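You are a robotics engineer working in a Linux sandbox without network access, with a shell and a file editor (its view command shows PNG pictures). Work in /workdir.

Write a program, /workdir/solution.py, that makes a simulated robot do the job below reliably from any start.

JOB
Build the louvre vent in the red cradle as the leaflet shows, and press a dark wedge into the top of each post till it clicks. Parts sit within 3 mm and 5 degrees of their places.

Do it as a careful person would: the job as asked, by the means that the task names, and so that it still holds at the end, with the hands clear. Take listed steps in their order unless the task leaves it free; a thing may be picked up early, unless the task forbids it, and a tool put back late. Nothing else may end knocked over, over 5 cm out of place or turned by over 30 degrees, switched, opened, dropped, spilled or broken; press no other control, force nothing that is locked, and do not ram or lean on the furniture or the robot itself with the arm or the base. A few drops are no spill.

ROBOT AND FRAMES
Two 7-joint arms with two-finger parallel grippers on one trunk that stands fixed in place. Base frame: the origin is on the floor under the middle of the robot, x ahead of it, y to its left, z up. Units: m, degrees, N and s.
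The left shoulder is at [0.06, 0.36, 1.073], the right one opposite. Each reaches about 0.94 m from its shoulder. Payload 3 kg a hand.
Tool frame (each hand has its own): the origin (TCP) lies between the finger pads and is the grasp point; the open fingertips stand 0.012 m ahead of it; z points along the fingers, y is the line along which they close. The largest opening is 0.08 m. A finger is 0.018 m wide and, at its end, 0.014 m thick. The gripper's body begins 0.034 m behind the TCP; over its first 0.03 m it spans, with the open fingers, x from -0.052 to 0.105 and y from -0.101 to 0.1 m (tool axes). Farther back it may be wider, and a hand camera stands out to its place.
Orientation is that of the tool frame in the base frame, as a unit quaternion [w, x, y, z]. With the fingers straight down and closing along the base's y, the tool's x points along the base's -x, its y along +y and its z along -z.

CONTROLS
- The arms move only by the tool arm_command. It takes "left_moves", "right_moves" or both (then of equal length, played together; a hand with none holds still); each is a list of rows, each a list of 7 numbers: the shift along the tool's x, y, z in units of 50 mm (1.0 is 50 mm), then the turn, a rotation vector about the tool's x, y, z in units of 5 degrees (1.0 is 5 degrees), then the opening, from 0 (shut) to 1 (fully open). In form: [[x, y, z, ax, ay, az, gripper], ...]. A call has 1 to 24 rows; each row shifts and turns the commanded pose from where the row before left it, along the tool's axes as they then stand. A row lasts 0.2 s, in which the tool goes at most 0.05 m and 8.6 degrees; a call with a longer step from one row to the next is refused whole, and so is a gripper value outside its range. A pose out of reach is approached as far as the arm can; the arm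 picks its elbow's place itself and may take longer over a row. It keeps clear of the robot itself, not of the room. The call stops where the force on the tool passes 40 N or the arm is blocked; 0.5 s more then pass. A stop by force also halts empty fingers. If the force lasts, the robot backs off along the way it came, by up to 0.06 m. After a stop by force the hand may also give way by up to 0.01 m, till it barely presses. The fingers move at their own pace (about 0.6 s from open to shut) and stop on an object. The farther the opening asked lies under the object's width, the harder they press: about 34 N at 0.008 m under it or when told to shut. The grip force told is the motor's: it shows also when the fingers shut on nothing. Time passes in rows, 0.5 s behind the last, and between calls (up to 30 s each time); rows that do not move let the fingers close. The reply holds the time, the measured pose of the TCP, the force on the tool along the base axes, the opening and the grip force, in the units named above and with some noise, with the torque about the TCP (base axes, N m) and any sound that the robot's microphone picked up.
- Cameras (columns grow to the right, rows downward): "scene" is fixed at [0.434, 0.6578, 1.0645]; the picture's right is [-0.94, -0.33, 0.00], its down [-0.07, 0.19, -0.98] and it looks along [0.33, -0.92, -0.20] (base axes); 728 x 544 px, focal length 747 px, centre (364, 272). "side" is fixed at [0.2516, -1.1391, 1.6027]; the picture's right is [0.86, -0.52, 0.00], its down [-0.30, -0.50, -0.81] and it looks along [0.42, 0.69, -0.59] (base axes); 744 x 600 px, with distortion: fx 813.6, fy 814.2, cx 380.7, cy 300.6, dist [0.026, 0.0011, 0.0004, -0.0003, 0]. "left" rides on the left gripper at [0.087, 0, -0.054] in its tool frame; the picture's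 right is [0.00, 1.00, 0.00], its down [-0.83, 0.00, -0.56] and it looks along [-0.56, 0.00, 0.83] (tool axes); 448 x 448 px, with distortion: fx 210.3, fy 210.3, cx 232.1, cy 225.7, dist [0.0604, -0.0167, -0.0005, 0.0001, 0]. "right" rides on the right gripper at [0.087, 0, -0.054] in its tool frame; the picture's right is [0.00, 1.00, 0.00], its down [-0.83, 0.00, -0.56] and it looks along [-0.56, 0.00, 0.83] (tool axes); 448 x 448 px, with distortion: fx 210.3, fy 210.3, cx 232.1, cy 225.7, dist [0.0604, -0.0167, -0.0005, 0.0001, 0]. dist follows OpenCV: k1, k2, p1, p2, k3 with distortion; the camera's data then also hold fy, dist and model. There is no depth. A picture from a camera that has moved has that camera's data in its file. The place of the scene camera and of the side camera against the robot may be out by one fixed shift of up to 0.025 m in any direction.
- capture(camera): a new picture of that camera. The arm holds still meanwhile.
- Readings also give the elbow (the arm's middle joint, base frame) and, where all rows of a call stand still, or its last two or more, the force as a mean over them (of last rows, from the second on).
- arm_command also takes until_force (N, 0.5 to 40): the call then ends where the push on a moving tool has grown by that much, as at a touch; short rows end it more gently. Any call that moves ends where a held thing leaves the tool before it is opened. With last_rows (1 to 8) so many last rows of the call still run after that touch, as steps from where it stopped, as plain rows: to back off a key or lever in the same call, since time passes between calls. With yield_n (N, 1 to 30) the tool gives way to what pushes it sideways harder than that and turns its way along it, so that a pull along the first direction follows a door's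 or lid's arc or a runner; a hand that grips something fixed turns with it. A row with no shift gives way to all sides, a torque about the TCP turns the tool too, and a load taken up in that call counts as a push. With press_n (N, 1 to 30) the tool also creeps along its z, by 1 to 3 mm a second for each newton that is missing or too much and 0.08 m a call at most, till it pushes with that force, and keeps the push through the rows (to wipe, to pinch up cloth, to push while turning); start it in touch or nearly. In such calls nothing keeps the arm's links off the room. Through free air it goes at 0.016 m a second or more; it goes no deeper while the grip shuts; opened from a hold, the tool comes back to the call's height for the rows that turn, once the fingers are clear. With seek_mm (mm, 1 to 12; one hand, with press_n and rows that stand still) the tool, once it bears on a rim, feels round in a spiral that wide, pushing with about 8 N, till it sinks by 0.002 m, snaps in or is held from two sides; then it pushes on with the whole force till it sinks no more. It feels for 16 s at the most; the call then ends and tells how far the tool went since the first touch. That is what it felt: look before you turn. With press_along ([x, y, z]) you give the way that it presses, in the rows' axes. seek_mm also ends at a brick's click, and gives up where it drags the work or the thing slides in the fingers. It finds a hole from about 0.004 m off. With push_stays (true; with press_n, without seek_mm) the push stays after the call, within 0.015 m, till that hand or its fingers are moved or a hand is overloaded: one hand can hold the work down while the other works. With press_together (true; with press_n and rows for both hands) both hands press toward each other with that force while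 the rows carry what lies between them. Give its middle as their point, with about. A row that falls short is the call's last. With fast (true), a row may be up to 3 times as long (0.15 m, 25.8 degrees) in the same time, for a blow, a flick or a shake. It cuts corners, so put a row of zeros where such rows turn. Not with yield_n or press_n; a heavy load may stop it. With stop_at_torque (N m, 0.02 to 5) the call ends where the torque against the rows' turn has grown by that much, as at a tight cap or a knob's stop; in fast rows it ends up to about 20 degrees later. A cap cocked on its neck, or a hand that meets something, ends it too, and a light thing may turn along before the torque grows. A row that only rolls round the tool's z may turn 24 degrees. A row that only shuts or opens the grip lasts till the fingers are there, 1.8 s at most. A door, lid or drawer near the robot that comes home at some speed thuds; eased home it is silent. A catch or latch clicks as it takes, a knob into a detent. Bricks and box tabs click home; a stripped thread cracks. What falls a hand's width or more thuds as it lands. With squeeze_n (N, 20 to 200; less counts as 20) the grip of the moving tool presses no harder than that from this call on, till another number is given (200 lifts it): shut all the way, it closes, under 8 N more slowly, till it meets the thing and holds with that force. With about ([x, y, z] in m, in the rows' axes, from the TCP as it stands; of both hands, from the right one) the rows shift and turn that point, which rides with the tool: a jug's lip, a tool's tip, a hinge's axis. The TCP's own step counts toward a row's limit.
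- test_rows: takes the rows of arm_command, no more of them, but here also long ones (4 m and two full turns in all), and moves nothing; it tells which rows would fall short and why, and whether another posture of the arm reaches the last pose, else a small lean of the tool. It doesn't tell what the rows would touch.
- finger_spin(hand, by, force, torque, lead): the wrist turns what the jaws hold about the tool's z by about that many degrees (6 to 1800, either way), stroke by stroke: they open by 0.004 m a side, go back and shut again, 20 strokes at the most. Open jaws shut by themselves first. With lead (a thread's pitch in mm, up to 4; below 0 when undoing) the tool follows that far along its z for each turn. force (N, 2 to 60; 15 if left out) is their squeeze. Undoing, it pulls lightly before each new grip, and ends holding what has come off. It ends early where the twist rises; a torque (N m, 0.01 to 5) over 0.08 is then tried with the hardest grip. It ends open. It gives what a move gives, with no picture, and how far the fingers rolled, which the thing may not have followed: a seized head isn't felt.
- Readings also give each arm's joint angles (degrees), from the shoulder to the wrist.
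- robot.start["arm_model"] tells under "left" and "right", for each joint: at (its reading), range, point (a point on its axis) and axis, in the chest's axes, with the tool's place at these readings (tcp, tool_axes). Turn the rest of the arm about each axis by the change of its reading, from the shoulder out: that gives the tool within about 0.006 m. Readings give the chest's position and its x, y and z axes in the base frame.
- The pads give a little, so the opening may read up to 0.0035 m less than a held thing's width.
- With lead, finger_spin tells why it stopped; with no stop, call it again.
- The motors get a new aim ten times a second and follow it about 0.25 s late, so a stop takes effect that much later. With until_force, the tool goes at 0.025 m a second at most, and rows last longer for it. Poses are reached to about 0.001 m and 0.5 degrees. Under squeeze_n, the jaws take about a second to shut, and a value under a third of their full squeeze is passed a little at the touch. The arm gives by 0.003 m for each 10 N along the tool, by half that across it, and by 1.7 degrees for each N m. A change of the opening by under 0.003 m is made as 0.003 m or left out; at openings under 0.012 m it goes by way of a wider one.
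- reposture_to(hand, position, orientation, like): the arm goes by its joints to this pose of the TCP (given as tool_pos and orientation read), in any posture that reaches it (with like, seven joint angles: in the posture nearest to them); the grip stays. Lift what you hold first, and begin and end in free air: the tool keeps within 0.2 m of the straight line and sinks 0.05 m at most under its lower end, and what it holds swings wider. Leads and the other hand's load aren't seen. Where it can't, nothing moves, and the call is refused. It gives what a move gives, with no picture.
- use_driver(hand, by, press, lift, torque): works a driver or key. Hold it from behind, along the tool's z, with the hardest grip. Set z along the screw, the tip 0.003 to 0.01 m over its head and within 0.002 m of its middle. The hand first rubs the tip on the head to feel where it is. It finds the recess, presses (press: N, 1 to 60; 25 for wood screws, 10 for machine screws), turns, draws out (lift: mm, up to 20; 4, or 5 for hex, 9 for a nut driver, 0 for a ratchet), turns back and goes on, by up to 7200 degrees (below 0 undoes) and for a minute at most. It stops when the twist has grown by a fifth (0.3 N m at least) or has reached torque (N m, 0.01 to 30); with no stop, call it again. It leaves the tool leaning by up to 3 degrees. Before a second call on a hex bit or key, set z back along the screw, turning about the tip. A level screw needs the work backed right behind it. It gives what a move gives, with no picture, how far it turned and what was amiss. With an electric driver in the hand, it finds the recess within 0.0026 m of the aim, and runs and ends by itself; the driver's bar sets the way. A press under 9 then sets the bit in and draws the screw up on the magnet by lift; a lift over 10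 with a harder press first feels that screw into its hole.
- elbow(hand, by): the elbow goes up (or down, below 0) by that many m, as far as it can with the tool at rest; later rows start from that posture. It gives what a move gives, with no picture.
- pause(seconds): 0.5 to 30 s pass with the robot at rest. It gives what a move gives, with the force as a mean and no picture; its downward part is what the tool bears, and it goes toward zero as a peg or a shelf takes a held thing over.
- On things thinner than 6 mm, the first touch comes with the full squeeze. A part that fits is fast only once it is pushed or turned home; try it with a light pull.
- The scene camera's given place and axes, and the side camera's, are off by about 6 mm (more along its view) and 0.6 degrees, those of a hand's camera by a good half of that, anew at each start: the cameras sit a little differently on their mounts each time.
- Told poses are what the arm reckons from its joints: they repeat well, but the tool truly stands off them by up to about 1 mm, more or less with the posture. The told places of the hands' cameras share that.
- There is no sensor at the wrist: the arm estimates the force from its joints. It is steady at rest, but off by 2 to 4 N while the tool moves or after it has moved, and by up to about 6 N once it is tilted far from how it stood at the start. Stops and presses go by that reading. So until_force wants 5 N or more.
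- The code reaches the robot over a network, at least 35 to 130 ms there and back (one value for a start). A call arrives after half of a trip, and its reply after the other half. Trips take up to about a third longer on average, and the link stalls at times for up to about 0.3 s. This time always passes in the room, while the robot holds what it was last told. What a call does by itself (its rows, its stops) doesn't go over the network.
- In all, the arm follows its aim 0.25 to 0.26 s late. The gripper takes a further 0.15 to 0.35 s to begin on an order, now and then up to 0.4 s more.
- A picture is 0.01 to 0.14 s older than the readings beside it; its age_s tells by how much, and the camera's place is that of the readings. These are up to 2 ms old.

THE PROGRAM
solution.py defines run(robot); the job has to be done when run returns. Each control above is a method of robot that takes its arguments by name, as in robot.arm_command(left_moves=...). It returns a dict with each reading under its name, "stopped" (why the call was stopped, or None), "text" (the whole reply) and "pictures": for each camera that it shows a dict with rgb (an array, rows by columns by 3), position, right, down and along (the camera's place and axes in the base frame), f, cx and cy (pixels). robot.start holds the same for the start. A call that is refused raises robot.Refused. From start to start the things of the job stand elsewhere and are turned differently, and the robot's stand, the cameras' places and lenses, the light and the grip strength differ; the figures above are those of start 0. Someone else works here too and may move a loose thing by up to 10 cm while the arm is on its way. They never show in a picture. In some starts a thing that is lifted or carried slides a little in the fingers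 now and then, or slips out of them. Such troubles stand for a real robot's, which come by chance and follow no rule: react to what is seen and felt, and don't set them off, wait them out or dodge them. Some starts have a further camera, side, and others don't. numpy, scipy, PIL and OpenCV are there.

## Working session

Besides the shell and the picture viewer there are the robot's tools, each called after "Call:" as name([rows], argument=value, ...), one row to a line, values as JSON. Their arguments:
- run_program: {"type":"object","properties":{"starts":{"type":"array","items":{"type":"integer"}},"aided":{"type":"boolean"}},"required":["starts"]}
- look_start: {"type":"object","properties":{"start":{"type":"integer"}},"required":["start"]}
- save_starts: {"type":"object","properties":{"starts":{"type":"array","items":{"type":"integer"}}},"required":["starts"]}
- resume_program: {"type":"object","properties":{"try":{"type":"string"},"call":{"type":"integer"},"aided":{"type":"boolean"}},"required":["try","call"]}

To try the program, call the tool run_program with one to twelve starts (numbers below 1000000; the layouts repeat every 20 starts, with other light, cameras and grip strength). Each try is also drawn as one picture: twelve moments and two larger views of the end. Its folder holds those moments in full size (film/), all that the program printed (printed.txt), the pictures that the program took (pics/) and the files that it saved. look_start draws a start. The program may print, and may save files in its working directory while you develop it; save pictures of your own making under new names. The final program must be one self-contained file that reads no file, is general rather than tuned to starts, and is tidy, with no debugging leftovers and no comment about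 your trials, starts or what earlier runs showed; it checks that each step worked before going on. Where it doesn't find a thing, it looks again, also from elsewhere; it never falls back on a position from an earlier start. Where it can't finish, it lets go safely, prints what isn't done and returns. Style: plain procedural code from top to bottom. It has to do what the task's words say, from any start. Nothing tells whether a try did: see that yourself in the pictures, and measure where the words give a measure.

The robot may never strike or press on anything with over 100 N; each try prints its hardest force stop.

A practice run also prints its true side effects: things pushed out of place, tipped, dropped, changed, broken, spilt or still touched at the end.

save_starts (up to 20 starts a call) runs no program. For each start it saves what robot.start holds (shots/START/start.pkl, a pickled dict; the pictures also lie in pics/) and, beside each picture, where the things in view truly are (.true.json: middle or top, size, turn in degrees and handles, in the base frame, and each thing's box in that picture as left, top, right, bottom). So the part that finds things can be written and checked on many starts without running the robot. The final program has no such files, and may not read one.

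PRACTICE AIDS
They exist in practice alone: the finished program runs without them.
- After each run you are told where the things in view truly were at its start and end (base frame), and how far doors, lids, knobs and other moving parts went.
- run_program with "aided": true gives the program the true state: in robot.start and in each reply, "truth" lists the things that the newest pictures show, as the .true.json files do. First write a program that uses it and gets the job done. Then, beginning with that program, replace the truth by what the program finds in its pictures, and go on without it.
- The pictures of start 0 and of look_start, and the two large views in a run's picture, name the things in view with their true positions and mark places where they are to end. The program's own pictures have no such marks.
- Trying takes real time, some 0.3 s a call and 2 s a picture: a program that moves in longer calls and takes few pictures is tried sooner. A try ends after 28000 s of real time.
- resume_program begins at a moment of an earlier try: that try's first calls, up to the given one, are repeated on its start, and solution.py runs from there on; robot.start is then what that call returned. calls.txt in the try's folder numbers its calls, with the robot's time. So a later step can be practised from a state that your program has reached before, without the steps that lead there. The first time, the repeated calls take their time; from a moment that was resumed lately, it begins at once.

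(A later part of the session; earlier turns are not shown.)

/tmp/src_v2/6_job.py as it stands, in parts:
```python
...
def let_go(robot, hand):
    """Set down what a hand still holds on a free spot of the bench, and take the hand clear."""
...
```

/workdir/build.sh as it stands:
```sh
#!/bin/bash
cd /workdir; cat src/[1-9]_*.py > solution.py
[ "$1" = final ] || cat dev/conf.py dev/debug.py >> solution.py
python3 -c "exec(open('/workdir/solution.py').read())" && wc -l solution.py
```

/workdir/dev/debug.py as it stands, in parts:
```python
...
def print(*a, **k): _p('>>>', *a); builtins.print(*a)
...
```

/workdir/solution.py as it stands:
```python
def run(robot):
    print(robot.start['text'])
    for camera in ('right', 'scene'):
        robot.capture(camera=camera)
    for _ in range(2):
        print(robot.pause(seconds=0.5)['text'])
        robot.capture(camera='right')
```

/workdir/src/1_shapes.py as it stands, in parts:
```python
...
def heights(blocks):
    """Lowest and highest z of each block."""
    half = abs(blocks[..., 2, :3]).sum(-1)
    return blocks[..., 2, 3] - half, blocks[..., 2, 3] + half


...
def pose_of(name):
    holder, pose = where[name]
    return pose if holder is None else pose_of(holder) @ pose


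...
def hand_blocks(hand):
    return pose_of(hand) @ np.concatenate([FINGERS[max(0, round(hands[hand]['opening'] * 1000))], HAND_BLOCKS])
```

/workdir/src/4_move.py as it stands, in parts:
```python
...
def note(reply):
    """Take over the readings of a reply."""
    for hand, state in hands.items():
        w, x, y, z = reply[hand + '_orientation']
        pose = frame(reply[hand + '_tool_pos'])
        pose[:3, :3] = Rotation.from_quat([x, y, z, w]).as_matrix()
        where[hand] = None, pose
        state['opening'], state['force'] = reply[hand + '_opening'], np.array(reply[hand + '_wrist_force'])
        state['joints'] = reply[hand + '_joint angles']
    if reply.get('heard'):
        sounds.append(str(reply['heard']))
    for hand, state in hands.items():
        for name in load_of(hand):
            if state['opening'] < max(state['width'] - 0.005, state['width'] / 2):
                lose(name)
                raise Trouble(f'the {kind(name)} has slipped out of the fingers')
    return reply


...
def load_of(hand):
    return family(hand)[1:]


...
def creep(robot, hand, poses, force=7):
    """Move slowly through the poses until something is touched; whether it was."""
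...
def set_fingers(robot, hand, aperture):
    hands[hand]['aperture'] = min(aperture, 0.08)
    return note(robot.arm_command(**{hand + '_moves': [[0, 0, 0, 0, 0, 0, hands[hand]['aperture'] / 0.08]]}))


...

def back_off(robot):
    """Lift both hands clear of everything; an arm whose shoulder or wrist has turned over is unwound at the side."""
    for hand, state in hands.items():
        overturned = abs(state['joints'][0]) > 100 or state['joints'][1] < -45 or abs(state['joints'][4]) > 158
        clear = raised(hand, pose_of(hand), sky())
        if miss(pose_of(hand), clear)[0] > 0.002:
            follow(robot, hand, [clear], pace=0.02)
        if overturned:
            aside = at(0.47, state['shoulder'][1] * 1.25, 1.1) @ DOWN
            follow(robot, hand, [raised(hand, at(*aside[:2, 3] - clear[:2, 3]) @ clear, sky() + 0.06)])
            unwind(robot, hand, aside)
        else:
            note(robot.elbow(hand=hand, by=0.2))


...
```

```bash
cd /workdir; ./build.sh final; cmp solution.py bak/solution_053.py && echo restored; grep -h -E "slipped|left the tool|was stopped" runs/*/printed.txt | sed 's/^[0-9. ]*//' | cut -c1-110 | sort | uniq -c | sort -rn | head -20; cat src/5_track.py
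```

```text
1664 solution.py
restored
     79 the slat has slipped out of the fingers
     23 the wedge has slipped out of the fingers
     16 the post has slipped out of the fingers
     11 the top rail has slipped out of the fingers
      5 the bottom rail has slipped out of the fingers
      3 stopped in row 2 (right hand): the held thing left the tool; the commanded pose is now the measured one
      1 the right hand was stopped: stopped in row 3 (right hand): the arm was blocked (hand on something outside); th
      1 the right hand was stopped: stopped in row 1 (right hand): the held thing left the tool; the commanded pose is
      1 the left hand was stopped: stopped in row 3 (left hand): the held thing left the tool; the commanded pose is n
      1 Not done: the right hand was stopped: stopped in row 1 (right hand): the held thing left the tool; the command


# ---------------------------------------------------------------- keeping track of things

PLAIN, SURE, DOUBTFUL, ABSENT = 0.75, 0.62, 0.45, 0.3  # merits of a fit
SEAT_BONUS = {'slat': 0.15, 'post': 0.15, 'wedge': 0.28}  # a fit in a seat is less likely to be chance
LOOKOUTS = [('right', at(0.66, -0.30, 1.12)), ('left', at(0.66, 0.20, 1.12)), ('right', at(0.70, -0.05, 1.06)),
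            ('left', at(0.68, 0.42, 1.06)), ('right', at(0.70, -0.50, 1.06)), ('left', at(0.66, 0.05, 1.06, -70)),
            ('right', at(0.66, -0.15, 1.06, 70)), ('left', at(0.56, 0.15, 1.04)), ('right', at(0.56, -0.25, 1.04))]


def track(view, name, anywhere=False):
    """Update a thing that rests on the bench, with all it holds; it may have been shifted. Tell the merit."""
    start = where[name]
    if name in FIXTURES:
        where[name] = None, at(*start[1][:2, 3], bench['top'], turn_of(start[1])[2])
        worth = best_fit(view, name, middle_of(name), [(0.003, 0.003, 0.001, 0.3, 0.3, 1),
                                                       (0.012, 0.012, 0.001, 0.3, 0.3, 5)])
    elif kind(name) in RESTS:
        worth = fit_loose(view, name, view)
    else:
        worth = best_fit(view, name, middle_of(name), [(0.003, 0.003, 0.003, 2, 2, 2), (0.01, 0.01, 0.008, 6, 6, 6)])
    if worth < SURE or anywhere:
        found, pose = discover(view, name, (start[1], 0.16, 60))
        if found > worth + 0.05:
            worth, where[name] = found, (None, pose)
    if worth < DOUBTFUL:
        where[name] = start
    elif name in FIXTURES:
        bench['top'] += 0.3 * (pose_of(name)[2, 3] - bench['top'])
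    return worth


def track_seated(view, name):
    """Update a part that sits in a holder, where it has a little play and may lean."""
    holder, pose = where[name]
    poses = [seat @ twin for seat in SEATS[kind(holder), kind(name)][0] for twin in SYMMETRY]
    where[name] = holder, min(poses, key=lambda seat: norm(seat - pose))
    if 'rail' not in name:
        spreads = [(0.0003, 0.0003, 0.001, 0.7, 0.7, 0.7), (0.001, 0.001, 0.005, 3, 3, 2)]
    elif len(family(name)) > 1:
        spreads = [(0.0006, 0.0005, 0.0005, 0.3, 0.2, 0.2)]
    else:
        spreads = [(0.0006, 0.0005, 0.0005, 0.3, 0.2, 0.2), (0.002, 0.002, 0.004, 3, 2, 1)]
    return best_fit(view, name, pose_of(name), spreads)


def track_held(view, name):
    """Update a part in the fingers, where it can slide along the pads, mostly downward, and turn on them."""
    pivot, aside = pose_of(where[name][0]), 0.0012 if kind(name) == 'wedge' else 0.005
    twist = 6 if kind(name) == 'slat' else 0.5
    upward = pose_of(name)[:3, 2] @ pivot[:3, :3]
    pivot = pivot @ frame(turn=(0, np.degrees(np.arctan2(upward[0], upward[2])), 0))
    return best_fit(view, name, pivot, [(0.0004, 0.0004, 0.0004, 0.3, 0.6, 0.5), (0.0006, 0.0004, 0.006, 0.3, 0.6, 0.5),
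                                        (0.0006, 0.0004, 0.002, 0.3, 3, twist), (aside, 0.0006, 0.006, 0.5, 8, 1)])


def which_end_up(view, name):
    """Weigh up where a stray part's top is: by a post's split tenon, a wedge's thick end or a rail's slots."""
    holder, pose = where[name]
    if holder not in (None, *hands) or end_for_end.get(name, 1) > 0.4:
        end_for_end.pop(name, None)
        return
    marks, middle, shares = SHAPES[kind(name)]['marks'], END_OVER_END[kind(name)][2, 3] / 2, []
    telling = abs(marks[:, 2] - middle) > middle * (0.85 if kind(name) == 'post' else 0.99)
    if 'rail' in name:
        face_on = abs(line_of_sight(view, name)[:3, 2] @ pose_of(name)[:3, 2]) > 0.5
        telling = (abs(marks[:, :2]) < (0.13, 0.02)).all(1) & face_on
    for turn in (np.eye(4), END_OVER_END[kind(name)]):
        where[name] = holder, pose @ turn
        settle(view, name, middle_of(name), (0.002, 0.002, 0.002, 1, 6 if kind(name) == 'wedge' else 2, 1))
        model = model_of([name])
        model.update(marks=model['marks'][telling], runs=model['runs'][telling])
        share, length, _ = edge_support(view, model, np.eye(4))
        shares.append(share + 4 / (length + 10))  # edges out of sight speak neither for nor against
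    evidence = end_for_end[name] + shares[0] - shares[1]
    end_for_end[name] = abs(evidence)
    if evidence >= 0:
        where[name] = holder, pose


def observe(robot, hand, name=None, anywhere=False):
    """Look from where the hand is; update the hand's load, and the named thing with its holders."""
    view = look(robot, hand)
    for part in load_of(hand):
        if track_held(view, part) < ABSENT:
            follow(robot, hand, [pose_of(hand)])
    chain = [name] if name in where else []
    while chain and where[chain[0]][0] not in (None, *hands):
        chain.insert(0, where[chain[0]][0])
    for thing in chain:
        if where[thing][0] in hands:
            best_fit(view, thing, middle_of(thing), [(0.003, 0.003, 0.003, 1, 1, 1), (0.008, 0.008, 0.008, 5, 5, 5)])
            continue
        if where[thing][0] is None:
            gone = sight(view, thing) > 0.1 and track(view, thing, anywhere) < DOUBTFUL
        else:
            gone = track_seated(view, thing) < ABSENT and len(family(thing)) == 1 and sight(view, thing) > 0.3
        if gone:
            lose(thing)
            raise Trouble(f'the {kind(thing)} is not where it was')
    for part in load_of(hand) + chain[-1:]:
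        which_end_up(view, part)
    return view


def draw_near(robot, hand, name):
    """Bring the hand's camera close to a thing along its line of sight, as far as there is room."""
    line = (middle_of(name) - pose_of(hand) @ hands[hand]['eye'])[:3, 3]
    way = frame(np.linspace(0, max(0, norm(line) - 0.19), 15)[:, None] * unit(line)) @ pose_of(hand)
    free = (clearance(way[:, None] @ bulk_of(hand), obstacles()) > 0.025) & (strain(hand, way) < 2)
    move(robot, hand, [way[np.cumprod(free[1:]).sum()]], pace=0.03)


def view_from(robot, hand, pose, close_to=None):
    park(robot, other_than(hand))
    if not load_of(hand):
        hands[hand]['aperture'] = 0.08
    travel(robot, hand, pose @ DOWN)
    if close_to:
        draw_near(robot, hand, close_to)
    view = observe(robot, hand)
    for name in ('cradle', 'rack'):
        if name in where and name not in lost and sight(view, name) > 0.5:
            track(view, name)
    return view


def overlook(point, side=0):
    """A hand and a pose from which it looks down on a point, or slantwise from one side."""
    y = np.clip(point[1] + 0.13 * side, -0.6, 0.6)
    return 'left' if y > 0 else 'right', at(np.clip(point[0] - 0.04, 0.5, 0.74), y, sky() + 0.06, -25 * side)


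def locate(view, name, near):
    """How well the picture shows the thing where it fits best, loose or in a seat; and that place."""
    start = where[name]
    worth, pose = discover(view, name, near)
    where[name] = None, pose
    options = [(worth * min(1, 0.4 + sight(view, name)), where[name])]
    for seat in free_seats(name):
        put(name, seat[0], seat_pose(seat, name))
        if merit(view, name) > ABSENT / 2 and kind(name) in RESTS:
            options.append((track_seated(view, name) + SEAT_BONUS[kind(name)], where[name]))
    where[name] = start
    return max(options, key=itemgetter(0))


def confirm(robot, name, first, near):
    """Look at a find from a second place, and tell its merit; a small loose part has to fit both pictures."""
    places = [overlook(middle_of(name)[:2, 3], side) for side in (0, 1, -1)]
    apart = [min(0.08, miss(pose @ DOWN @ hands[hand]['eye'], first['camera'])[0]) for hand, pose in places]
    second = view_from(robot, *places[np.argmax(apart)], close_to=name if kind(name) == 'wedge' else None)
    if where[name][0] is not None:
        return track_seated(second, name) + SEAT_BONUS[kind(name)]
    if kind(name) not in RESTS:
        worth, where[name] = locate(second, name, near)
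        return worth
    fit_loose(second, name, first)
    settle(first, name, line_of_sight(second, name), (0.0005, 0.0005, 0.002, 1, 1, 0.5))
    views = first, second
    return 0.1 + np.average([merit(view, name) for view in views], weights=[0.01 + sight(view, name) for view in views])


def find(robot, name, views=(), near=None):
    """Look for a thing in these views, then from place after place."""
    start = where[name]
    lookouts = [] if views else [overlook(pose_of(name)[:2, 3], side) for side in (0, 1, -1)]
    lookouts += LOOKOUTS[len(views):]
    while views or lookouts:
        views = views or [view_from(robot, *lookouts.pop(0))]
        worth, where[name], view = max(((*locate(view, name, near), view) for view in views), key=itemgetter(0))
        if worth > DOUBTFUL and (worth < PLAIN or kind(name) in RESTS and where[name][0] is None):
            worth = confirm(robot, name, view, near)
        if worth > SURE:
            lost.discard(name)
            return
        where[name], views = start, ()
    raise Trouble(f'the {kind(name)} is not to be found')


def survey(robot):
    """Calibrate both cameras and find the things of the job."""
    views = []
    for hand, pose in LOOKOUTS[:2]:
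        for nudge in (at(), at(x=-0.06, z=-0.05), at(x=-0.1, z=-0.1), at(x=0.04, z=-0.1)):
            travel(robot, hand, nudge @ pose @ DOWN)
            view = look(robot, hand)
            if calibrate(view):
                views.append(view)
                break
        else:
            raise Trouble(f"the {hand} hand's camera does not show its fingers")
    bench['front'] = max(front_edge(view) for view in views)
    where['leaflet'] = None, at(x=1, yaw=-90)
    worth, pose = max((discover(view, 'leaflet', (pose_of('leaflet'), 1, 45)) for view in views), key=itemgetter(0))
    where['leaflet'] = None, pose
    if worth < DOUBTFUL:
        del where['leaflet']
    for name in ('cradle', 'rack', 'top rail', 'bottom rail'):
        where[name] = None, np.eye(4)
        lost.add(name)
        for part in ('slat', 'wedge') * (name == 'rack'):
            where.update({f'{part} {i + 1}': ('rack', seat) for i, seat in enumerate(SEATS['rack', part][0])})
        find(robot, name, views)
    bench.update(top=(pose_of('cradle')[2, 3] + pose_of('rack')[2, 3]) / 2, doubt=0.001)
    for rail in pose_of('bottom rail'), pose_of('top rail'):
        origins.append(at(*rail[:2, 3], bench['top'], turn_of(rail)[2]))
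    view = view_from(robot, *overlook(pose_of('rack')[:2, 3]))
    where.update({f'post {i + 1}': ('rack', seat) for i, seat in enumerate(SEATS['rack', 'post'][0])})
    for name in family('rack')[1:]:
        if sight(view, name) > 0.3 and track_seated(view, name) < ABSENT:
            lose(name)
    for name in sorted(lost):
        find(robot, name, [view, *views])
```

```bash
cd /workdir; cat dev/debug.py; cat dev/conf.py; sed -n 1,140p src/1_shapes.py
```

```text
# ================= development only
import os, pickle, time, copy, traceback
_log = open('log.txt', 'w') if os.path.basename(os.getcwd()) != 'workdir' else None
import builtins
def _p(*a): builtins.print(*a, file=_log, flush=True)
def print(*a, **k): _p('>>>', *a); builtins.print(*a)
_S = {'n': 0, 't': 0, 'call': 0}
def _fmt(P): return '[%.4f %.4f %.4f|%s]' % (*P[:3, 3], ' '.join('%.1f' % a for a in turn_of(P)))
def _wrap(name, after=None, before=None):
    f = globals()[name]
    def g(*a, **k):
        if before: before(*a, **k)
        r = f(*a, **k)
        if after: after(r, *a, **k)
        return r
    globals()[name] = g
def _overlay(v, sc=2):
    im = np.uint8(np.clip(np.maximum(v['light'],0)**(1/2.2), 0, 255))[..., ::-1]
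    im = cv2.resize(im, None, fx=sc, fy=sc, interpolation=cv2.INTER_CUBIC)
    names = [n for n in where if n not in hands]
    if names:
        marks, n, l = outline(v, model_of(names), np.eye(4)); ok = v['distance'][(direction_of(n), *cells(v, pixels(v, marks)))] < 1.2
        for p, o in zip(pixels(v, marks).T, ok): cv2.circle(im, tuple(np.round((p + .5) * sc - .5).astype(int)), 1, (0, 255, 255) if o else (255, 0, 255), -1)
    return im
def _flush():
    if _S.get('view') is not None:
        cv2.imwrite('v%03d.jpg' % _S['vn'], _overlay(_S['view']), [cv2.IMWRITE_JPEG_QUALITY, 88]); _S['view'] = None
class _Robot:
    def __init__(self, r): self.r = r; self.start = r.start; self.Refused = r.Refused
    def drop(self, k):
        hand, left = _S['drop']; rows = k.get(hand + '_moves')
        if rows is None or not load_of(hand): return None
        if 'until_force' in k or 'press_n' in k: _S['drop'] = None; return None
        if left >= len(rows): _S['drop'] = hand, left - len(rows); return None
        _S['drop'] = None; wide = min(1, (hands[hand]['width'] + .008) / .08)
        r = self.r.arm_command(**{hand + '_moves': rows[:left] + [[0] * 6 + [wide]] * 4 + [[*(pose_of(hand)[2, :3] * 0.7).tolist(), 0, 0, 0, wide]]})
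        r = self.r.arm_command(**{hand + '_moves': [[0] * 7]}); _p('>>> TESTDROP', load_of(hand), r[hand + '_tool_pos'])
        return r
    def __getattr__(self, n):
        def call(**k):
            if n != 'test_rows': _flush()
            _S['call'] += 1
            pickle.dump((where, hands, bench, clicked, lost), open('state%03d.pkl' % (_S['call'] - 1), 'wb')) if n == 'capture' else None
            r = self.drop(k) if n == 'arm_command' and _S.get('drop') else None
            if r is None: r = getattr(self.r, n)(**k)
            _S['t'] = r.get('t', _S['t']); _S['reply'] = r
            if r.get('heard'): _p('      HEARD', r['heard'])
            if n == 'capture':
                _S['pic'] = {a: b for a, b in r['pictures'][k['camera']].items()}
                if r.get('truth') is not None: pickle.dump(r['truth'], open('truth%03d.pkl' % _S['call'], 'wb'))
            return r
        return call
def _look(v, robot, hand):
    _S['view'] = v; _S['vn'] = _S['call']; _p('   look', _S['call'], hand, 't=%.0f' % _S['t'], 'faint %.0f' % v['faint'])
    pickle.dump((_S['pic'], hand), open('pic%03d.pkl' % _S['call'], 'wb'))
_wrap('look', _look)
def _bf0(view, name, *a): _S['before'] = pose_of(name)
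def _bf(r, view, name, pivot, spreads):
    if _S.get('quiet'): return
    pivot = np.broadcast_to(pivot, (len(spreads), 4, 4))[0]
    D = inv(pivot) @ pose_of(name) @ inv(_S['before']) @ pivot; m = model_of(shown(name)); e, l, _ = edge_support(view, m, np.eye(4))
    _p('     fit %-11s %.2f (e%.2f c%.2f L%d) d %s mm %s deg' % (name, r, e, colour_support(view, m, np.eye(4)), l, np.round(D[:3, 3] * 1e3, 1), np.round(turn_of(D), 1)))
_wrap('best_fit', _bf, _bf0)
_wrap('discover', lambda r, view, name, *a: (_S.update(quiet=0), _p('     discover', name, view['hand'], '%.2f' % r[0], _fmt(r[1]))), lambda *a: _S.update(quiet=1))
_wrap('locate', lambda r, view, name, *a: _p('     locate', name, '%.2f' % r[0], r[1][0]))
_wrap('find', None, lambda robot, name, *a, **k: _p('FIND', _S['call'], name))
def _weu0(view, name): _S['z0'] = pose_of(name)[:3, 2]; _S['shares'] = []
_wrap('edge_support', lambda r, *a: _S.get('shares', []).append(round(float(r[0]), 2)))
_wrap('which_end_up', lambda r, view, name: _S['shares'] and _p('     end_up', _S['shares'], round(end_for_end[name], 2), 'FLIP' if pose_of(name)[:3, 2] @ _S['z0'] < 0 else ''), _weu0)
def _follow(r, robot, hand, poses, **k):
    if r['stopped'] or 'until_force' in k or miss(pose_of(hand), poses[-1])[0] > .002:
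        _p('    follow', _S['call'], hand, 'err', np.round((pose_of(hand) - poses[-1])[:3, 3] * 1e3, 1), np.round(turn_of(pose_of(hand) @ inv(poses[-1])), 1), 'F', hands[hand]['force'], 'o', hands[hand]['opening'], 'TOUCH' if 'as was asked' in str(r['stopped']) else (r['stopped'] or '')[:150])
_wrap('follow', _follow)
_wrap('travel', lambda r, robot, hand, goal, *a: _p('    travel', _S['call'], hand, np.round(goal[:3, 3], 3), 'q', _S['reply'][hand + '_joint angles'], 'est', np.round(posture(hand, pose_of(hand)), 3)))
_wrap('pick', None, lambda robot, name, hand, grip: _p('PICK', _S['call'], 't=%.0f' % _S['t'], name, hand, 'w%.0f lean %.0f x%.0f' % (grip[1] * 1e3, np.degrees(np.arctan2(grip[0][2, 0], -grip[0][2, 2])), grip[0][0, 3] * 1e3), 'z%.0f' % (grip[0][2, 3] * 1e3), _fmt(pose_of(name))))
_wrap('confirm', lambda r, *a: _p('     confirm %.2f' % r, _fmt(pose_of(a[1]))))
_wrap('set_down', None, lambda robot, name: _p('SETDOWN', name))
_wrap('insert', None, lambda robot, name, seat, *a: _p('INSERT', _S['call'], 't=%.0f' % _S['t'], name, seat))
_wrap('feel', lambda r, robot, hand, *a: _p('    feel', np.round((pose_of(hand) - _S['f0'])[:3, 3] * 1e3, 1), 'F', hands[hand]['force'], (r['stopped'] or '').split(': ', 1)[-1][:60]), lambda robot, hand, *a: _S.update(f0=pose_of(hand)))
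_wrap('set_fingers', lambda r, robot, hand, a: _p('    fingers', hand, a, '->', hands[hand]['opening'], r[hand + '_gripper_force'], hands[hand]['force']))
_wrap('calibrate', lambda r, v: _p('     calibrate', r, _fmt(hands[v['hand']]['mount']), hands[v['hand']]['green']))
_wrap('front_edge', lambda r, v: _p('     front %.3f' % r))
def _arm(r, robot, hand, a):
    if a == 0 and _S.get('picking') and _S['drops'] < MAXDROPS and _S['rng'].random() < DROP.get(kind(_S['picking']), 0):
        _S['drop'] = hand, int(_S['rng'].integers(*DROPROWS)); _S['drops'] += 1
_wrap('set_fingers', _arm)
_wrap('pick', None, lambda robot, name, *a: _S.update(picking=name))
_wrap('drag', None, lambda robot, name, hand, a, b: _p('SLIDE', _S['call'], name, hand, _fmt(a), _fmt(b)))
_adv = advance
def advance(robot, name, goal):
    if name in FLIP:
        FLIP.remove(name); _p('>>> TESTFLIP', name)
        where[name] = None, pose_of(name) @ END_OVER_END[name]
        for _ in range(4):
            if where[name][0] is None: _adv(robot, name, goal)
        giver = where[name][0]
        for _ in range(4):
            if where[name][0] == giver: _adv(robot, name, goal)
        if where[name][0] in hands: set_down(robot, name)
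        _p('>>> TESTFLIP done')
    else: _adv(robot, name, goal)
_wrap('lifts_along', lambda r, robot, hand, rail: _p('LIFTCHECK', r, np.round(edge_support(_S['view'], model_of([rail]), np.eye(4))[:2], 2)))
def _nudge(robot, hand, rail):
    if NUDGE: follow(robot, hand, [pose_of(hand) @ at(y=NUDGE.pop(0))]); _p('>>> TESTNUDGE', hands[hand]['force'])
_wrap('lifts_along', None, _nudge)
_fill = fill
def fill(robot, *a):
    while FORCE:
        name, hand, width, lean = FORCE.pop(0)
        g = [g for g in GRIPS[kind(name)] if abs(g[1] - width) < 1e-4 and abs(np.degrees(np.arctan2(-(g[0][:3, :3].T @ (0, 0, 1))[0], -g[0][2, 2]))) - abs(lean) < 1]
        g = min(g, key=lambda g: miss(pose_of(name) @ g[0], pose_of(hand))[1])
        try: pick(robot, name, hand, g)
        except Trouble as t: print(t); back_off(robot)
        for n in load_of(hand):
            seat = ('bottom rail', 0); cost, seat, twin, opening = best_seat(n, seat); insert(robot, n, seat, twin, True) and release(robot, n, seat, twin, opening)
    _fill(robot, *a)
def _resume(robot):
    w, h, b, c, l = pickle.load(open(RESUME, 'rb')); where.update(w); hands.update(h); bench.update({'front': FRONT, **b}); origins.extend(at(x, y, bench['top'], a) for x, y, a in ORIGINS); clicked.update(c); lost.update(l); note(robot.start); [lose(n) for n in list(lost)]
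if RESUME: survey = _resume
if STOP_AFTER: del STEPS[[p for h, p in STEPS].index(STOP_AFTER) + 1:]
_run = run
def run(robot):
    np.set_printoptions(suppress=True, linewidth=200); t = time.time()
    _S.update(drops=0, rng=np.random.default_rng(SEED + (0 if RESUME else int(robot.start['pictures']['left']['rgb'][::50, ::50].sum()))))
    try: _run(_Robot(robot))
    except Exception: print(traceback.format_exc())
    _flush()
    for n in where: _p('  END', n, where[n][0], _fmt(middle_of(n)) if n not in hands else '')
    _p('robot time %.0f real %.0f cpu %.0f calls %d' % (_S['t'], time.time() - t, time.process_time(), _S['call']))


DROP = {}
MAXDROPS = 3
DROPROWS = (0, 2)
SEED = 0
FRONT = 0.605
ORIGINS = []
FLIP = []
FORCE = []
NUDGE = []
RESUME = None
STOP_AFTER = None
"""Build the louvre vent in the red cradle and wedge its posts.

Things are found by fitting their edges to pictures from the hand cameras. Each part is
carried from seat to seat, by way of a free seat or the other hand where one grip won't do.
Poses are 4 x 4 matrices, lengths are in metres and angles in degrees.
"""
import itertools
from operator import itemgetter

import cv2
import numpy as np
from numpy.linalg import inv, norm
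from scipy.spatial.transform import Rotation


class Trouble(Exception):
    """A step did not work."""


# ---------------------------------------------------------------- geometry

ZENITH = np.array([0.8, 0, 50])


def frame(shift=(0, 0, 0), turn=(0, 0, 0)):
    """Pose (or poses) from a shift and a rotation vector."""
    shift, turn = np.broadcast_arrays(np.asarray(shift, float), np.asarray(turn, float))
    pose = np.zeros(shift.shape[:-1] + (4, 4))
    pose[..., :3, :3] = Rotation.from_rotvec(np.radians(turn)).as_matrix()
    pose[..., :3, 3] = shift
    pose[..., 3, 3] = 1
    return pose


def at(x=0, y=0, z=0, yaw=0):
    return frame((x, y, z), (0, 0, yaw))


def turn_of(pose):
    return np.degrees(Rotation.from_matrix(pose[..., :3, :3]).as_rotvec())


def moved(pose, points):
    return points @ pose[:3, :3].T + pose[:3, 3]


def unit(vectors):
    return vectors / (norm(vectors, axis=-1, keepdims=True) + 1e-12)


def dot(a, b):
    return (a * b).sum(-1, keepdims=True)


def aimed(point, direction):
    """A pose at the point with its z along the direction."""
    pose = frame(point)
    pose[:3, :3] = Rotation.align_vectors([direction], [(0, 0, 1)])[0].as_matrix()
    return pose


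def block(length, width, bottom, top, x=0, y=0):
    """A block is the matrix that maps the cube from -1 to 1 onto it."""
    return at(x, y, (bottom + top) / 2) @ np.diag([length / 2, width / 2, (top - bottom) / 2, 1])


def heights(blocks):
    """Lowest and highest z of each block."""
    half = abs(blocks[..., 2, :3]).sum(-1)
    return blocks[..., 2, 3] - half, blocks[..., 2, 3] + half


def clearance(bodies, around):
    """Least gap between each body (a set of blocks) and the obstacles; below 0 they overlap."""
    least = np.full(len(bodies), 0.05)
    own, other = bodies[:, :, None], around[None, None]
    spans = abs(own[..., :3, :3]).sum(-1) + abs(other[..., :3, :3]).sum(-1)
    body, i, j = np.nonzero((abs(own[..., :3, 3] - other[..., :3, 3]) < spans + 0.05).all(-1))
    a, b = bodies[body, i], around[j]
    sides = np.concatenate([a[:, :3, :3], b[:, :3, :3]], 2)
    edges = unit(sides.transpose(0, 2, 1))
    crossed = np.cross(edges[:, :3, None], edges[:, None, 3:]).reshape(-1, 9, 3)
    axes = unit(np.concatenate([edges, crossed + 1e-6], 1))
    apart = abs(axes @ (a - b)[:, :3, 3:])[..., 0] - abs(axes @ sides).sum(-1)
    np.minimum.at(least, body, apart.max(1))
    return least


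def hidden(eye, points, blocks):
    """Which points lie behind a block, seen from the eye."""
    size = norm(blocks[:, :3, :3], axis=1)
    axes = blocks[:, :3, :3] / size[:, None]
    start = (eye - blocks[:, None, :3, 3]) @ axes
    ray = (points - eye) @ axes + 1e-12
    a, b = (-size[:, None] + 0.0003 - start) / ray, (size[:, None] - 0.0003 - start) / ray
    enter, leave = np.minimum(a, b).max(2), np.maximum(a, b).min(2)
    return ((enter < leave) & (enter < 1) & (leave > 0)).any(0)


def borne(places, levels, blocks):
    """At which places (x, y) a block reaches higher than the level."""
    return hidden(ZENITH, np.c_[places, np.broadcast_to(levels, len(places))], blocks)


# ---------------------------------------------------------------- the things of the job
# Each shape has its origin in the middle of its foot, with x along a rail.

CORNERS = np.array([[1, 1], [-1, 1], [-1, -1], [1, -1]]) / 2


def ring(length, width, z, pose=np.eye(4)):
    corners = moved(pose, np.c_[CORNERS * (length, width), [z] * 4])
    return [(corners[i], corners[i - 1]) for i in range(4)]


def uprights(length, width, bottom, top):
    return [((x, y, bottom), (x, y, top)) for x, y in CORNERS * (length, width)]


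def cage(length, width, bottom, top):
    return ring(length, width, bottom) + ring(length, width, top) + uprights(length, width, bottom, top)


def marks_of(edges):
    """Closely spaced marks on the edges, and the run of edge that each stands for."""
    marks, runs = [], []
    for a, b in np.array(edges, float):
        count = max(1, round(norm(b - a) / 0.002))
        marks += [a + (b - a) * (i + 0.5) / count for i in range(count)]
        runs += [(b - a) / count] * count
    return np.array(marks), np.array(runs)


def shape(edges, blocks, colours):
    """Marks on the edges, blocks for the bulk, and coloured spots on the blocks' faces."""
    marks, runs = marks_of(edges)
    spots, tints = [], []
    for body, colour in zip(blocks, colours):
        counts = np.clip(norm(body[:3, :3], axis=0) // 0.0025, 1, 6)
        for axis, side in itertools.product(range(3), (-1, 1)):
```

```bash
cd /workdir; grep -l "left the tool" runs/*/printed.txt runs/*/log.txt 2>/dev/null; for f in $(grep -l "was stopped.*left the tool" runs/*/log.txt); do echo == $f; grep -n -B4 -A8 ">>> .*left the tool" $f | cut -c1-170 | head -32; done
```

```text
runs/009_start36/printed.txt
runs/011_start35/printed.txt
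runs/047_start371/printed.txt
runs/054_start438/printed.txt
runs/009_start36/log.txt
runs/011_start35/log.txt
runs/019_start56/log.txt
runs/052_start413/log.txt
== runs/009_start36/log.txt
243-    follow 146 right err [-0.5 -0.7 -0.5] [-0.2 -0.   0. ] F [-1.5  1.1 -0.3] o 0.0658 
244-    fingers right 0 -> 0.0437 29.0 [-0.1  0.5  1.2]
245-INSERT 148 t=261 top rail ('bottom rail', 0)
246-    follow 149 right err [ -21.5 -464.2 -123.6] [ -0.1  -0.7 -40.3] F [-0.6  2.5 -0.1] o 0.0 stopped in row 1 (right hand): the held thing left the tool; the commande
247:>>> the right hand was stopped: stopped in row 1 (right hand): the held thing left the tool; the commanded pose is now the measured one
248:>>> Not done: the right hand was stopped: stopped in row 1 (right hand): the held thing left the tool; the commanded pose is now the measured one
249-  END left None 
250-  END right None 
251-  END cradle None [0.7808 -0.2099 0.7571|0.2 -0.0 -142.4]
252-  END rack None [0.7238 0.0755 0.7589|0.3 0.1 -93.0]
253-  END slat 1 bottom rail [0.7262 -0.2523 0.8250|-0.0 -0.6 82.7]
254-  END slat 2 bottom rail [0.7527 -0.2312 0.8242|0.7 -0.6 -97.3]
255-  END slat 3 bottom rail [0.8072 -0.1899 0.8248|0.3 0.1 -97.3]
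256-  END slat 4 bottom rail [0.7805 -0.2107 0.8246|0.2 0.2 -97.4]
== runs/011_start35/log.txt
240-     fit slat 5      0.86 (e0.89 c0.97 L299) d [ 0.   0.  -0.1] mm [0.1 0.  0.1] deg
241-    follow 123 left err [-0.3  0.  -0. ] [-0.1  0.1 -0.1] F [-1.8  0.9  0.9] o 0.0618 
242-    fingers left 0 -> 0.0399 42.1 [-1.6  0.7  0.8]
243-    follow 125 left err [-0.2  0.   0.1] [-0.1  0.1  0.4] F [-1.  -0.2 -0.3] o 0.03 stopped in row 3 (left hand): the held thing left the tool; the commanded pose is 
244:>>> the left hand was stopped: stopped in row 3 (left hand): the held thing left the tool; the commanded pose is now the measured one
245->>> the slat has slipped out of the fingers
246-FIND 128 rack
247-    travel 129 left [0.73  0.223 0.977] q [5.6, 29.0, 7.2, 92.0, -4.0, 59.3, 14.1] est [ 0.607 59.155 11.747]
248-   look 130 left t=264 faint 18
249-     discover rack left 0.00 [0.7704 0.2230 0.7392|0.1 0.2 -87.3]
250-     locate rack 0.00 None
251-    travel 131 left [0.73  0.353 0.977] q [-6.6, 26.5, 8.3, 96.1, -4.2, 57.7, -22.3] est [  0.592  57.48  -24.812]
252-   look 132 left t=268 faint 22
```

```bash
cd /workdir; sed -n 140,307p src/1_shapes.py
```

```text
        for axis, side in itertools.product(range(3), (-1, 1)):
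            grid = [[side] if k == axis else (np.arange(n) * 2 + 1) / n - 1 for k, n in enumerate(counts)]
            face = moved(body, np.array(list(itertools.product(*grid))))
            spots += list(face)
            tints += [list(COLOURS).index(colour)] * len(face)
    return {'marks': marks, 'runs': runs, 'blocks': np.array(blocks),
            'spots': np.array(spots), 'tints': np.array(tints)}


# Log red/green, log blue/green and log brightness, each less that of the bench's green; then their spreads.
COLOURS = {
    'red': ((1.00, 0.10, -0.20), (0.16, 0.07, 0.40)),
    'white': ((0.24, 0.12, 0.25), (0.06, 0.05, 0.40)),
    'grey': ((0.20, 0.16, -0.30), (0.05, 0.04, 0.40)),
    'walnut': ((0.51, -0.03, -0.80), (0.08, 0.06, 0.33)),
    'brown': ((0.52, -0.05, -0.70), (0.08, 0.08, 0.62)),
    'beech': ((0.50, -0.05, -0.10), (0.06, 0.05, 0.38)),
    'pale': ((0.38, -0.08, -0.10), (0.05, 0.05, 0.40)),
}

PITCH = 0.034
SLOTS = [at(PITCH * i, yaw=45) for i in range(-2, 3)]
MORTISES = [at(-0.113), at(0.113)]
RACK_SLOTS = [at(0.044 * i, 0.04, yaw=45) for i in range(-2, 3)]
RACK_MORTISES = [at(-0.09, -0.04), at(0.09, -0.04)]
RACK_NOTCHES = [at(-0.025, -0.04), at(0.025, -0.04)]
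LEAN = frame(turn=(-27, 0, 0))


def holes(length, width, z, poses):
    return [edge for pose in poses for edge in ring(length, width, z, pose)]


SHAPES = {
    'cradle': shape(
        cage(0.31, 0.12, 0, 0.02) + ring(0.308, 0.084, 0.03) + ring(0.308, 0.084, 0.02)[1::2]
        + ring(0.272, 0.045, 0.02),
        [block(0.31, 0.12, 0, 0.02)] + [block(0.308, 0.0185, 0.02, 0.0295, y=y) for y in (-0.0327, 0.0327)]
        + [block(0.017, 0.047, 0.02, 0.0295, x=x) for x in (-0.1455, 0.1455)],
        ['white'] + ['red'] * 4),
    'rack': shape(
        ring(0.236, 0.136, 0.029) + uprights(0.236, 0.136, 0.009, 0.029) + ring(0.24, 0.14, 0)
        + holes(0.0412, 0.007, 0.0285, RACK_SLOTS) + holes(0.0148, 0.0227, 0.0285, RACK_MORTISES)
        + holes(0.0052, 0.021, 0.0285, RACK_NOTCHES),
        [block(0.236, 0.136, 0, 0.0285)], ['grey']),
    'bottom rail': shape(
        cage(0.27, 0.044, 0, 0.026) + holes(0.04, 0.0061, 0.0247, SLOTS) + holes(0.0144, 0.0218, 0.0247, MORTISES),
        [block(0.27, 0.044, 0, 0.0247)], ['walnut']),
    'top rail': shape(
        cage(0.27, 0.044, 0, 0.02) + holes(0.0406, 0.0066, 0.02, SLOTS) + holes(0.0144, 0.0224, 0.02, MORTISES)
        + holes(0.0406, 0.0066, 0, SLOTS) + holes(0.0144, 0.0224, 0, MORTISES),
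        [block(0.27, 0.044, 0, 0.02)], ['beech']),
    'slat': shape(cage(0.04, 0.006, 0.0004, 0.1096), [block(0.04, 0.006, 0, 0.11)], ['pale']),
    'post': shape(
        cage(0.026, 0.044, 0.017, 0.097) + ring(0.0132, 0.0212, 0.0004) + uprights(0.014, 0.022, 0, 0.017)
        + ring(0.0132, 0.0212, 0.1206)[::2] + uprights(0.014, 0.022, 0.097, 0.121)
        + uprights(0.0044, 0.022, 0.107, 0.121),
        [block(0.026, 0.044, 0.017, 0.097), block(0.014, 0.022, 0, 0.12)], ['beech', 'beech']),
    'wedge': shape(
        ring(0.0066, 0.02, 0.032) + ring(0.0024, 0.02, 0)
        + [((x * 0.0024, y * 0.02, 0), (x * 0.0066, y * 0.02, 0.032)) for x, y in CORNERS],
        [block(0.0026, 0.02, 0, 0.016), block(0.0046, 0.02, 0.016, 0.032)], ['brown', 'brown']),
    'leaflet': shape(
        np.delete(ring(0.42, 0.18, 0, LEAN @ at(z=0.09) @ frame(turn=(90, 0, 0))), 1, 0),
        [LEAN @ block(0.42, 0.002, 0, 0.18, y=0.001), LEAN @ block(0.42, 0.002, 0.18, 0.297, y=0.001)], ['white']),
}

# For a holder and a kind of part: the seats, and how deep the part goes in.
SEATS = {
    ('cradle', 'bottom rail'): ([at(z=0.02)], 0.010),
    ('bottom rail', 'slat'): ([at(z=0.010) @ hole for hole in SLOTS], 0.016),
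    ('bottom rail', 'post'): ([at(z=0.009) @ hole for hole in MORTISES], 0.017),
    ('bottom rail', 'top rail'): ([at(z=0.106)], 0.024),
    ('top rail', 'wedge'): ([at(z=0.010) @ hole for hole in MORTISES], 0.014),
    ('rack', 'slat'): ([at(z=0.009) @ hole for hole in RACK_SLOTS], 0.020),
    ('rack', 'post'): ([at(z=0.012) @ hole for hole in RACK_MORTISES], 0.017),
    ('rack', 'wedge'): ([at(z=0.017) @ hole for hole in RACK_NOTCHES], 0.012),
}

# The ways in which a small part can lie loose or lean, and those in which a rail can come to lie.
RESTS = {'post': [(0, 90, 0), (90, 0, 0), (0, 0, 0), (0, 55, 0), (55, 0, 0), (0, 20, 0), (20, 0, 0)],
         'slat': [(90, 0, 0), (0, 90, 0), (65, 0, 0), (40, 0, 0), (15, 0, 0), (0, 55, 0), (0, 20, 0),
                  (87.75, -23.5, 23.5), (80.9, -46.7, 46.7)],
         'wedge': [(0, 86.3, 0), (0, 0, 0), (0, 180, 0), (90, 0, 0), (0, 45, 0)]}
RAIL_RESTS = [(roll, 0, 0) for roll in (0, 45, 90, 135, 180)]
END_OVER_END = {part: frame((0, 0, height), (0, 180, 0)) for part, height in (
    ('slat', 0.11), ('post', 0.114), ('wedge', 0.032), ('bottom rail', 0.026), ('top rail', 0.02))}
LEVELS = (0, 0, 0.02, 0.0295, 0.0295, 0.046, 0.146)  # heights over the bench on which a loose part can come to rest
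FIXTURES = ('cradle', 'rack', 'leaflet')  # these stand level on the bench

# Both fingers in the tool frame, for each opening in millimetres, and the rest of the hand.
FINGER = np.array([block(0.018, 0.014, -0.0065, 0.012, y=0.007), block(0.022, 0.022, -0.036, -0.023, y=0.015),
                   frame((0, 0.0175, -0.0145), (32, 0, 0)) @ block(0.02, 0.008, -0.012, 0.012)])
FINGERS = [np.concatenate([at(yaw=yaw) @ at(y=opening / 2000) @ FINGER for yaw in (0, 180)]) for opening in range(84)]
HAND_BLOCKS = np.array([
    block(0.05, 0.206, -0.06, -0.035), block(0.064, 0.206, -0.13, -0.06),
    block(0.028, 0.06, -0.10, -0.06, x=-0.042), block(0.12, 0.12, -0.27, -0.12),
    block(0.05, 0.02, -0.11, -0.06, x=0.055), block(0.048, 0.04, -0.088, -0.042, x=0.094)])
BEFORE_LENS = 8  # so many of a hand's blocks, fingers first, can hide things from its own camera
WRIST = block(0.17, 0.17, -0.27, -0.108)  # with all that stands out from it

# The outlines of the black pads as a hand's camera sees them, with the fingers fully open.
PAD_EDGES = np.array([
    ((9.4, 41.0, 9.2), (9.4, 48.3, 9.2)), ((9.4, 48.8, -4.0), (9.4, 48.8, 8.2)), ((9.4, 53.6, -4.0), (9.4, 53.6, 8.2)),
    ((8.4, 48.8, -5.0), (-8.6, 48.5, -5.0)), ((-9.6, 41.5, -5.0), (-9.6, 48.3, -5.0))]) / 1000


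# ---------------------------------------------------------------- where things are

where = {}  # name: (holder or None, pose in the holder's frame); the hands are holders too
hands = {}  # name: its last readings and its camera's calibration
bench = {'top': 0.74, 'doubt': 0.003, 'front': 0.5}
origins = []  # the places on the bench where the rails lay at first
lost = set()  # things that have to be looked for
end_for_end = {}  # parts that may have tumbled: the evidence so far that their top is where it is thought to be
setbacks = []  # (hand, tool pose) where a grip or an insertion failed
misfits = []  # the part of each insertion that failed
sounds = []  # all that the microphone has heard
clicked = set()  # wedges that were pressed home


def kind(name):
    return name.rstrip(' 12345')


def pose_of(name):
    holder, pose = where[name]
    return pose if holder is None else pose_of(holder) @ pose


def root_of(name):
    holder = where[name][0]
    return name if holder is None else root_of(holder)


def family(name):
    """The thing and all that it holds."""
    return [name] + [member for other in where if where[other][0] == name for member in family(other)]


def known(but=()):
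    return [name for name in where if name not in but and root_of(name) not in lost]


def put(name, holder, pose):
    where[name] = holder, pose if holder is None else inv(pose_of(holder)) @ pose


def middle_of(name):
    """The thing's own axes, set in the middle of its bulk."""
    return pose_of(name) @ frame(SHAPES[kind(name)]['marks'].mean(0))


def blocks_of(names):
    blocks = [pose_of(name) @ SHAPES[kind(name)]['blocks'] for name in names if name not in hands]
    return np.concatenate(blocks + [np.zeros((0, 4, 4))])


def fixed_things(but=()):
    return [name for name in known(but) if root_of(name) not in hands]


def obstacles(but=()):
    return np.concatenate([blocks_of(fixed_things(but)), [block(1, 2.4, 0, bench['top'], bench['front'] + 0.5)]])


def hand_blocks(hand):
    return pose_of(hand) @ np.concatenate([FINGERS[max(0, round(hands[hand]['opening'] * 1000))], HAND_BLOCKS])
```

```bash
cd /workdir; python3 - <<'EOF'
import re
p='src/4_move.py'; s=open(p).read()
s=s.replace("""    for hand, state in hands.items():
        for name in load_of(hand):
            if state['opening'] < max(state['width'] - 0.005, state['width'] / 2):
""","""    for hand, state in hands.items():
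        dropped = all(words in str(reply.get('stopped')) for words in (hand + ' hand', 'left the tool'))
        for name in load_of(hand):
            if dropped or state['opening'] < max(state['width'] - 0.005, state['width'] / 2):
""")
s=s.replace('''def back_off(robot):
    """Lift both hands clear of everything; an arm whose shoulder or wrist has turned over is unwound at the side."""
    for hand, state in hands.items():
''','''def let_go(robot, hand):
    """Fingers that have lost a part may have shut on it anew: lower it till it bears on something, and open them."""
    set_fingers(robot, hand, 0)
    if hands[hand]['opening'] > 0.002:
        creep(robot, hand, [at(z=bench['top'] - heights(hand_blocks(hand))[0].min()) @ pose_of(hand)])
        set_fingers(robot, hand, hands[hand]['opening'] + 0.012)


def back_off(robot):
    """Lift both hands clear of everything; an arm whose shoulder or wrist has turned over is unwound at the side."""
    for hand, state in hands.items():
        if state['aperture'] == 0 and not load_of(hand):
            let_go(robot, hand)
''')
open(p,'w').write(s)
EOF
./build.sh final; cat >> solution.py <<'EOF'


def run(robot):
    start = robot.start
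    for hand in ('left', 'right'):
        hands[hand] = {'aperture': 0.08, 'shoulder': np.array([0.06, 0.36 if hand == 'left' else -0.36, 1.073]), 'home': list(start[hand + '_joint angles'])}
        where[hand] = None, np.eye(4)
    hands['right'].update(aperture=0, width=0.026)
    where['post 2'] = 'right', np.eye(4)
    where['rack'] = None, at(0.77, 0.125, 0.74, -90)
    print(start.get('stopped'))
    try:
        note(start)
    except Trouble as t:
        print(t)
    let_go(robot, 'right')
    print(pose_of('right')[:3, 3], hands['right'])
    back_off(robot)
    print(pose_of('right')[:3, 3], hands['right'])
EOF
grep -n -A6 "^def sky" src/*.py; grep -n -B3 -A3 "left the tool" runs/052_start413/log.txt runs/019_start56/log.txt | cut -c1-220
```

```text
1675 solution.py
src/3_plan.py:89:def sky(but=()):
src/3_plan.py-90-    """The height above which a hand and its load pass over everything except the leaflet."""
src/3_plan.py-91-    return heights(blocks_of(fixed_things([*but, 'leaflet'])))[1].max(initial=bench['top'] + 0.13) + 0.018
src/3_plan.py-92-
src/3_plan.py-93-
src/3_plan.py-94-def rate(hand, name, part, choices, around):
src/3_plan.py-95-    """For a part in this pose: the cost of each grip, and how wide the fingers can open there."""
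runs/052_start413/log.txt-330-    fingers right 0 -> 0.0435 34.9 [-0.4 -0.6  3.3]
runs/052_start413/log.txt-331->>> TESTDROP ['post 2'] [0.6983, 0.0794, 0.8807]
runs/052_start413/log.txt-332->>> the post has slipped out of the fingers
runs/052_start413/log.txt:333:    follow 179 right err [-0.2  0.6 -0.5] [-0.   0.2  0. ] F [ 1.  -1.4  1. ] o 0.0 stopped in row 2 (right hand): the held thing left the tool; the commanded pose is now the measured one
runs/052_start413/log.txt-334-FIND 180 post 2
runs/052_start413/log.txt-335-    travel 181 right [ 0.47 -0.45  1.08] q [8.6, -24.0, -19.3, 140.9, -8.8, 62.1, -5.0] est [  0.394  61.532 -12.265]
runs/052_start413/log.txt-336-    travel 182 left [0.658 0.079 0.966] q [15.8, 25.5, 10.4, 99.4, -5.2, 55.4, 28.2] est [ 0.581 55.311 24.884]
--
runs/019_start56/log.txt-290-    follow 167 right err [ 0.   0.1 -1.5] [ 0.3  0.4 -0. ] F [-0.9  1.2  1.5] o 0.0624 
runs/019_start56/log.txt-291-    fingers right 0 -> 0.04 30.5 [-0.5  0.5  1.6]
runs/019_start56/log.txt-292->>> the slat has slipped out of the fingers
runs/019_start56/log.txt:293:    follow 171 right err [ -0.2   0.1 -28. ] [ 0.  -0.1  0. ] F [-0.7 -0.2 -2.1] o 0.0 stopped in row 1 (right hand): the held thing left the tool; the commanded pose is now the measured one
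runs/019_start56/log.txt-294-FIND 172 slat 2
runs/019_start56/log.txt-295-    travel 173 right [ 0.47 -0.45  1.08] q [13.9, -25.2, -24.4, 141.2, -11.2, 62.2, -3.1] est [  0.392  61.159 -12.439]
runs/019_start56/log.txt-296-    travel 174 left [0.72  0.113 0.957] q [25.8, 34.1, -6.6, 86.8, 4.3, 59.5, 18.0] est [ 0.624 59.416 20.419]
```

Call:
resume_program(try="053_start438", call=221)

```text
start 438: the program ran to its end; ended at 438 s after 6 calls; force stops 0; side effects: none; picture: runs/055_start438/film.png
truly, at the start (base frame, m): red vent cradle middle [0.837, -0.168, 0.755], turned -49.0 degrees; dark bottom rail middle [0.8, -0.462, 0.762], turned -9.0 degrees; light top rail middle [0.84, -0.585, 0.759], turned 151.0 degrees; pale slat middle [0.81, 0.213, 0.804], turned -45.0 degrees; pale slat middle [0.81, 0.169, 0.804], turned -45.0 degrees; pale slat middle [0.81, 0.125, 0.804], turned -45.0 degrees; pale slat middle [0.81, 0.081, 0.804], turned -45.0 degrees; pale slat middle [0.81, 0.037, 0.804], turned -45.0 degrees; tenoned post middle [0.734, 0.349, 0.764], turned -89.0 degrees; tenoned post middle [0.73, 0.035, 0.812], turned -90.0 degrees; dark wedge middle [0.73, 0.15, 0.773], turned -90.0 degrees; dark wedge middle [0.73, 0.1, 0.773], turned -90.0 degrees; slat rack middle [0.77, 0.125, 0.754], turned -90.0 degrees; orange work shirt middle [0.773, 0.48, 0.75], its own corners (two of the hem, then the upper outer ends) [[0.931, 0.525, 0.749], [0.931, 0.433, 0.75], [0.828, 0.38, 0.75], [0.828, 0.58, 0.75]], the middle of its top edge [0.956, 0.48, 0.742], 29% lying open
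truly, at the end (base frame, m): red vent cradle middle [0.837, -0.168, 0.755], turned -49.0 degrees; dark bottom rail middle [0.837, -0.168, 0.773], turned -49.0 degrees; light top rail middle [0.84, -0.585, 0.759], turned 151.0 degrees; pale slat middle [0.859, -0.194, 0.825], turned -4.0 degrees; pale slat middle [0.814, -0.142, 0.825], turned -4.0 degrees; pale slat middle [0.792, -0.116, 0.825], turned -4.0 degrees; pale slat middle [0.836, -0.168, 0.825], turned -4.0 degrees; pale slat middle [0.881, -0.22, 0.825], turned -4.0 degrees; tenoned post middle [0.91, -0.254, 0.829], turned 131.0 degrees; tenoned post middle [0.73, 0.035, 0.812], turned -90.0 degrees; dark wedge middle [0.73, 0.15, 0.773], turned -90.0 degrees; dark wedge middle [0.73, 0.1, 0.773], turned -90.0 degrees; slat rack middle [0.77, 0.125, 0.754], turned -90.0 degrees; louvre vent leaflet middle [1.1, -0.2, 0.873], turned -90.0 degrees
stopped in row 2 (right hand): the held thing left the tool; the commanded pose is now the measured one
the post has slipped out of the fingers
[0.7302 0.037  0.8759] {'aperture': 0.0335, 'shoulder': array([ 0.06 , -0.36 ,  1.073]), 'home': [9.6, 63.2, 38.6, 58.5, -36.4, 68.5, -45.6], 'width': 0.026, 'opening': 0.0335, 'force': array([-0.8,  1.1, -1.3]), 'joints': [9.7, 63.1, 38.4, 58.4, -36.2, 68.5, -45.7]}
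[0.7296 0.0367 0.9002] {'aperture': 0.0335, 'shoulder': array([ 0.06 , -0.36 ,  1.073]), 'home': [9.6, 63.2, 38.6, 58.5, -36.4, 68.5, -45.6], 'width': 0.026, 'opening': 0.0335, 'force': array([-1.9,  0.2, -0.3]), 'joints': [19.4, 56.0, 19.3, 59.7, -17.0, 66.4, -52.4]}
```

```bash
cd /workdir; sed -i 's/(pose_of(hand)\[2, :3\] \* 0.7)/(pose_of(hand)[2, :3] * DROPRISE.get(kind(load_of(hand)[0]), 0.7))/' dev/debug.py; sed -i "s/^DROP = .*/DROP = {'post': 0.6, 'slat': 0.15, 'wedge': 0.3}\nDROPRISE = {'post': 0.5, 'slat': 0.2, 'wedge': 0.12}/; s/^DROPROWS = .*/DROPROWS = (0, 1)/; s/^MAXDROPS = .*/MAXDROPS = 4/" dev/conf.py; ./build.sh; cat dev/conf.py | head -8; cat dev/brief.sh
```

```text
1820 solution.py


DROP = {'post': 0.6, 'slat': 0.15, 'wedge': 0.3}
DROPRISE = {'post': 0.5, 'slat': 0.2, 'wedge': 0.12}
MAXDROPS = 4
DROPROWS = (0, 1)
SEED = 0
FRONT = 0.605
#!/bin/bash
# one line per hop
awk '/^PICK/{printf "\n%s %s%s %s %s %s%s",$2,$4,$5,substr($6,1,1),$7,$8,$9;next}
/^INSERT/{printf " >%s%s",$(NF-1),$NF;next}
/feel/{printf " feel%s",substr($0,index($0,"["),index($0,"]")-index($0,"[")+1);next}
/TOUCH/{s=substr($0,index($0,"[")+1);s=substr(s,1,index(s,"]")-1);n=split(s,a," ");printf " T%s",a[3];next}
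/^SLIDE/{printf "\n%s",$0;next}
/HEARD/{printf " *%s*",$2;next}
/^>>>/{printf "\n%s",$0;next}
/^robot time/{printf "\n%s\n",$0}' $1/log.txt | tr -s ' '
```

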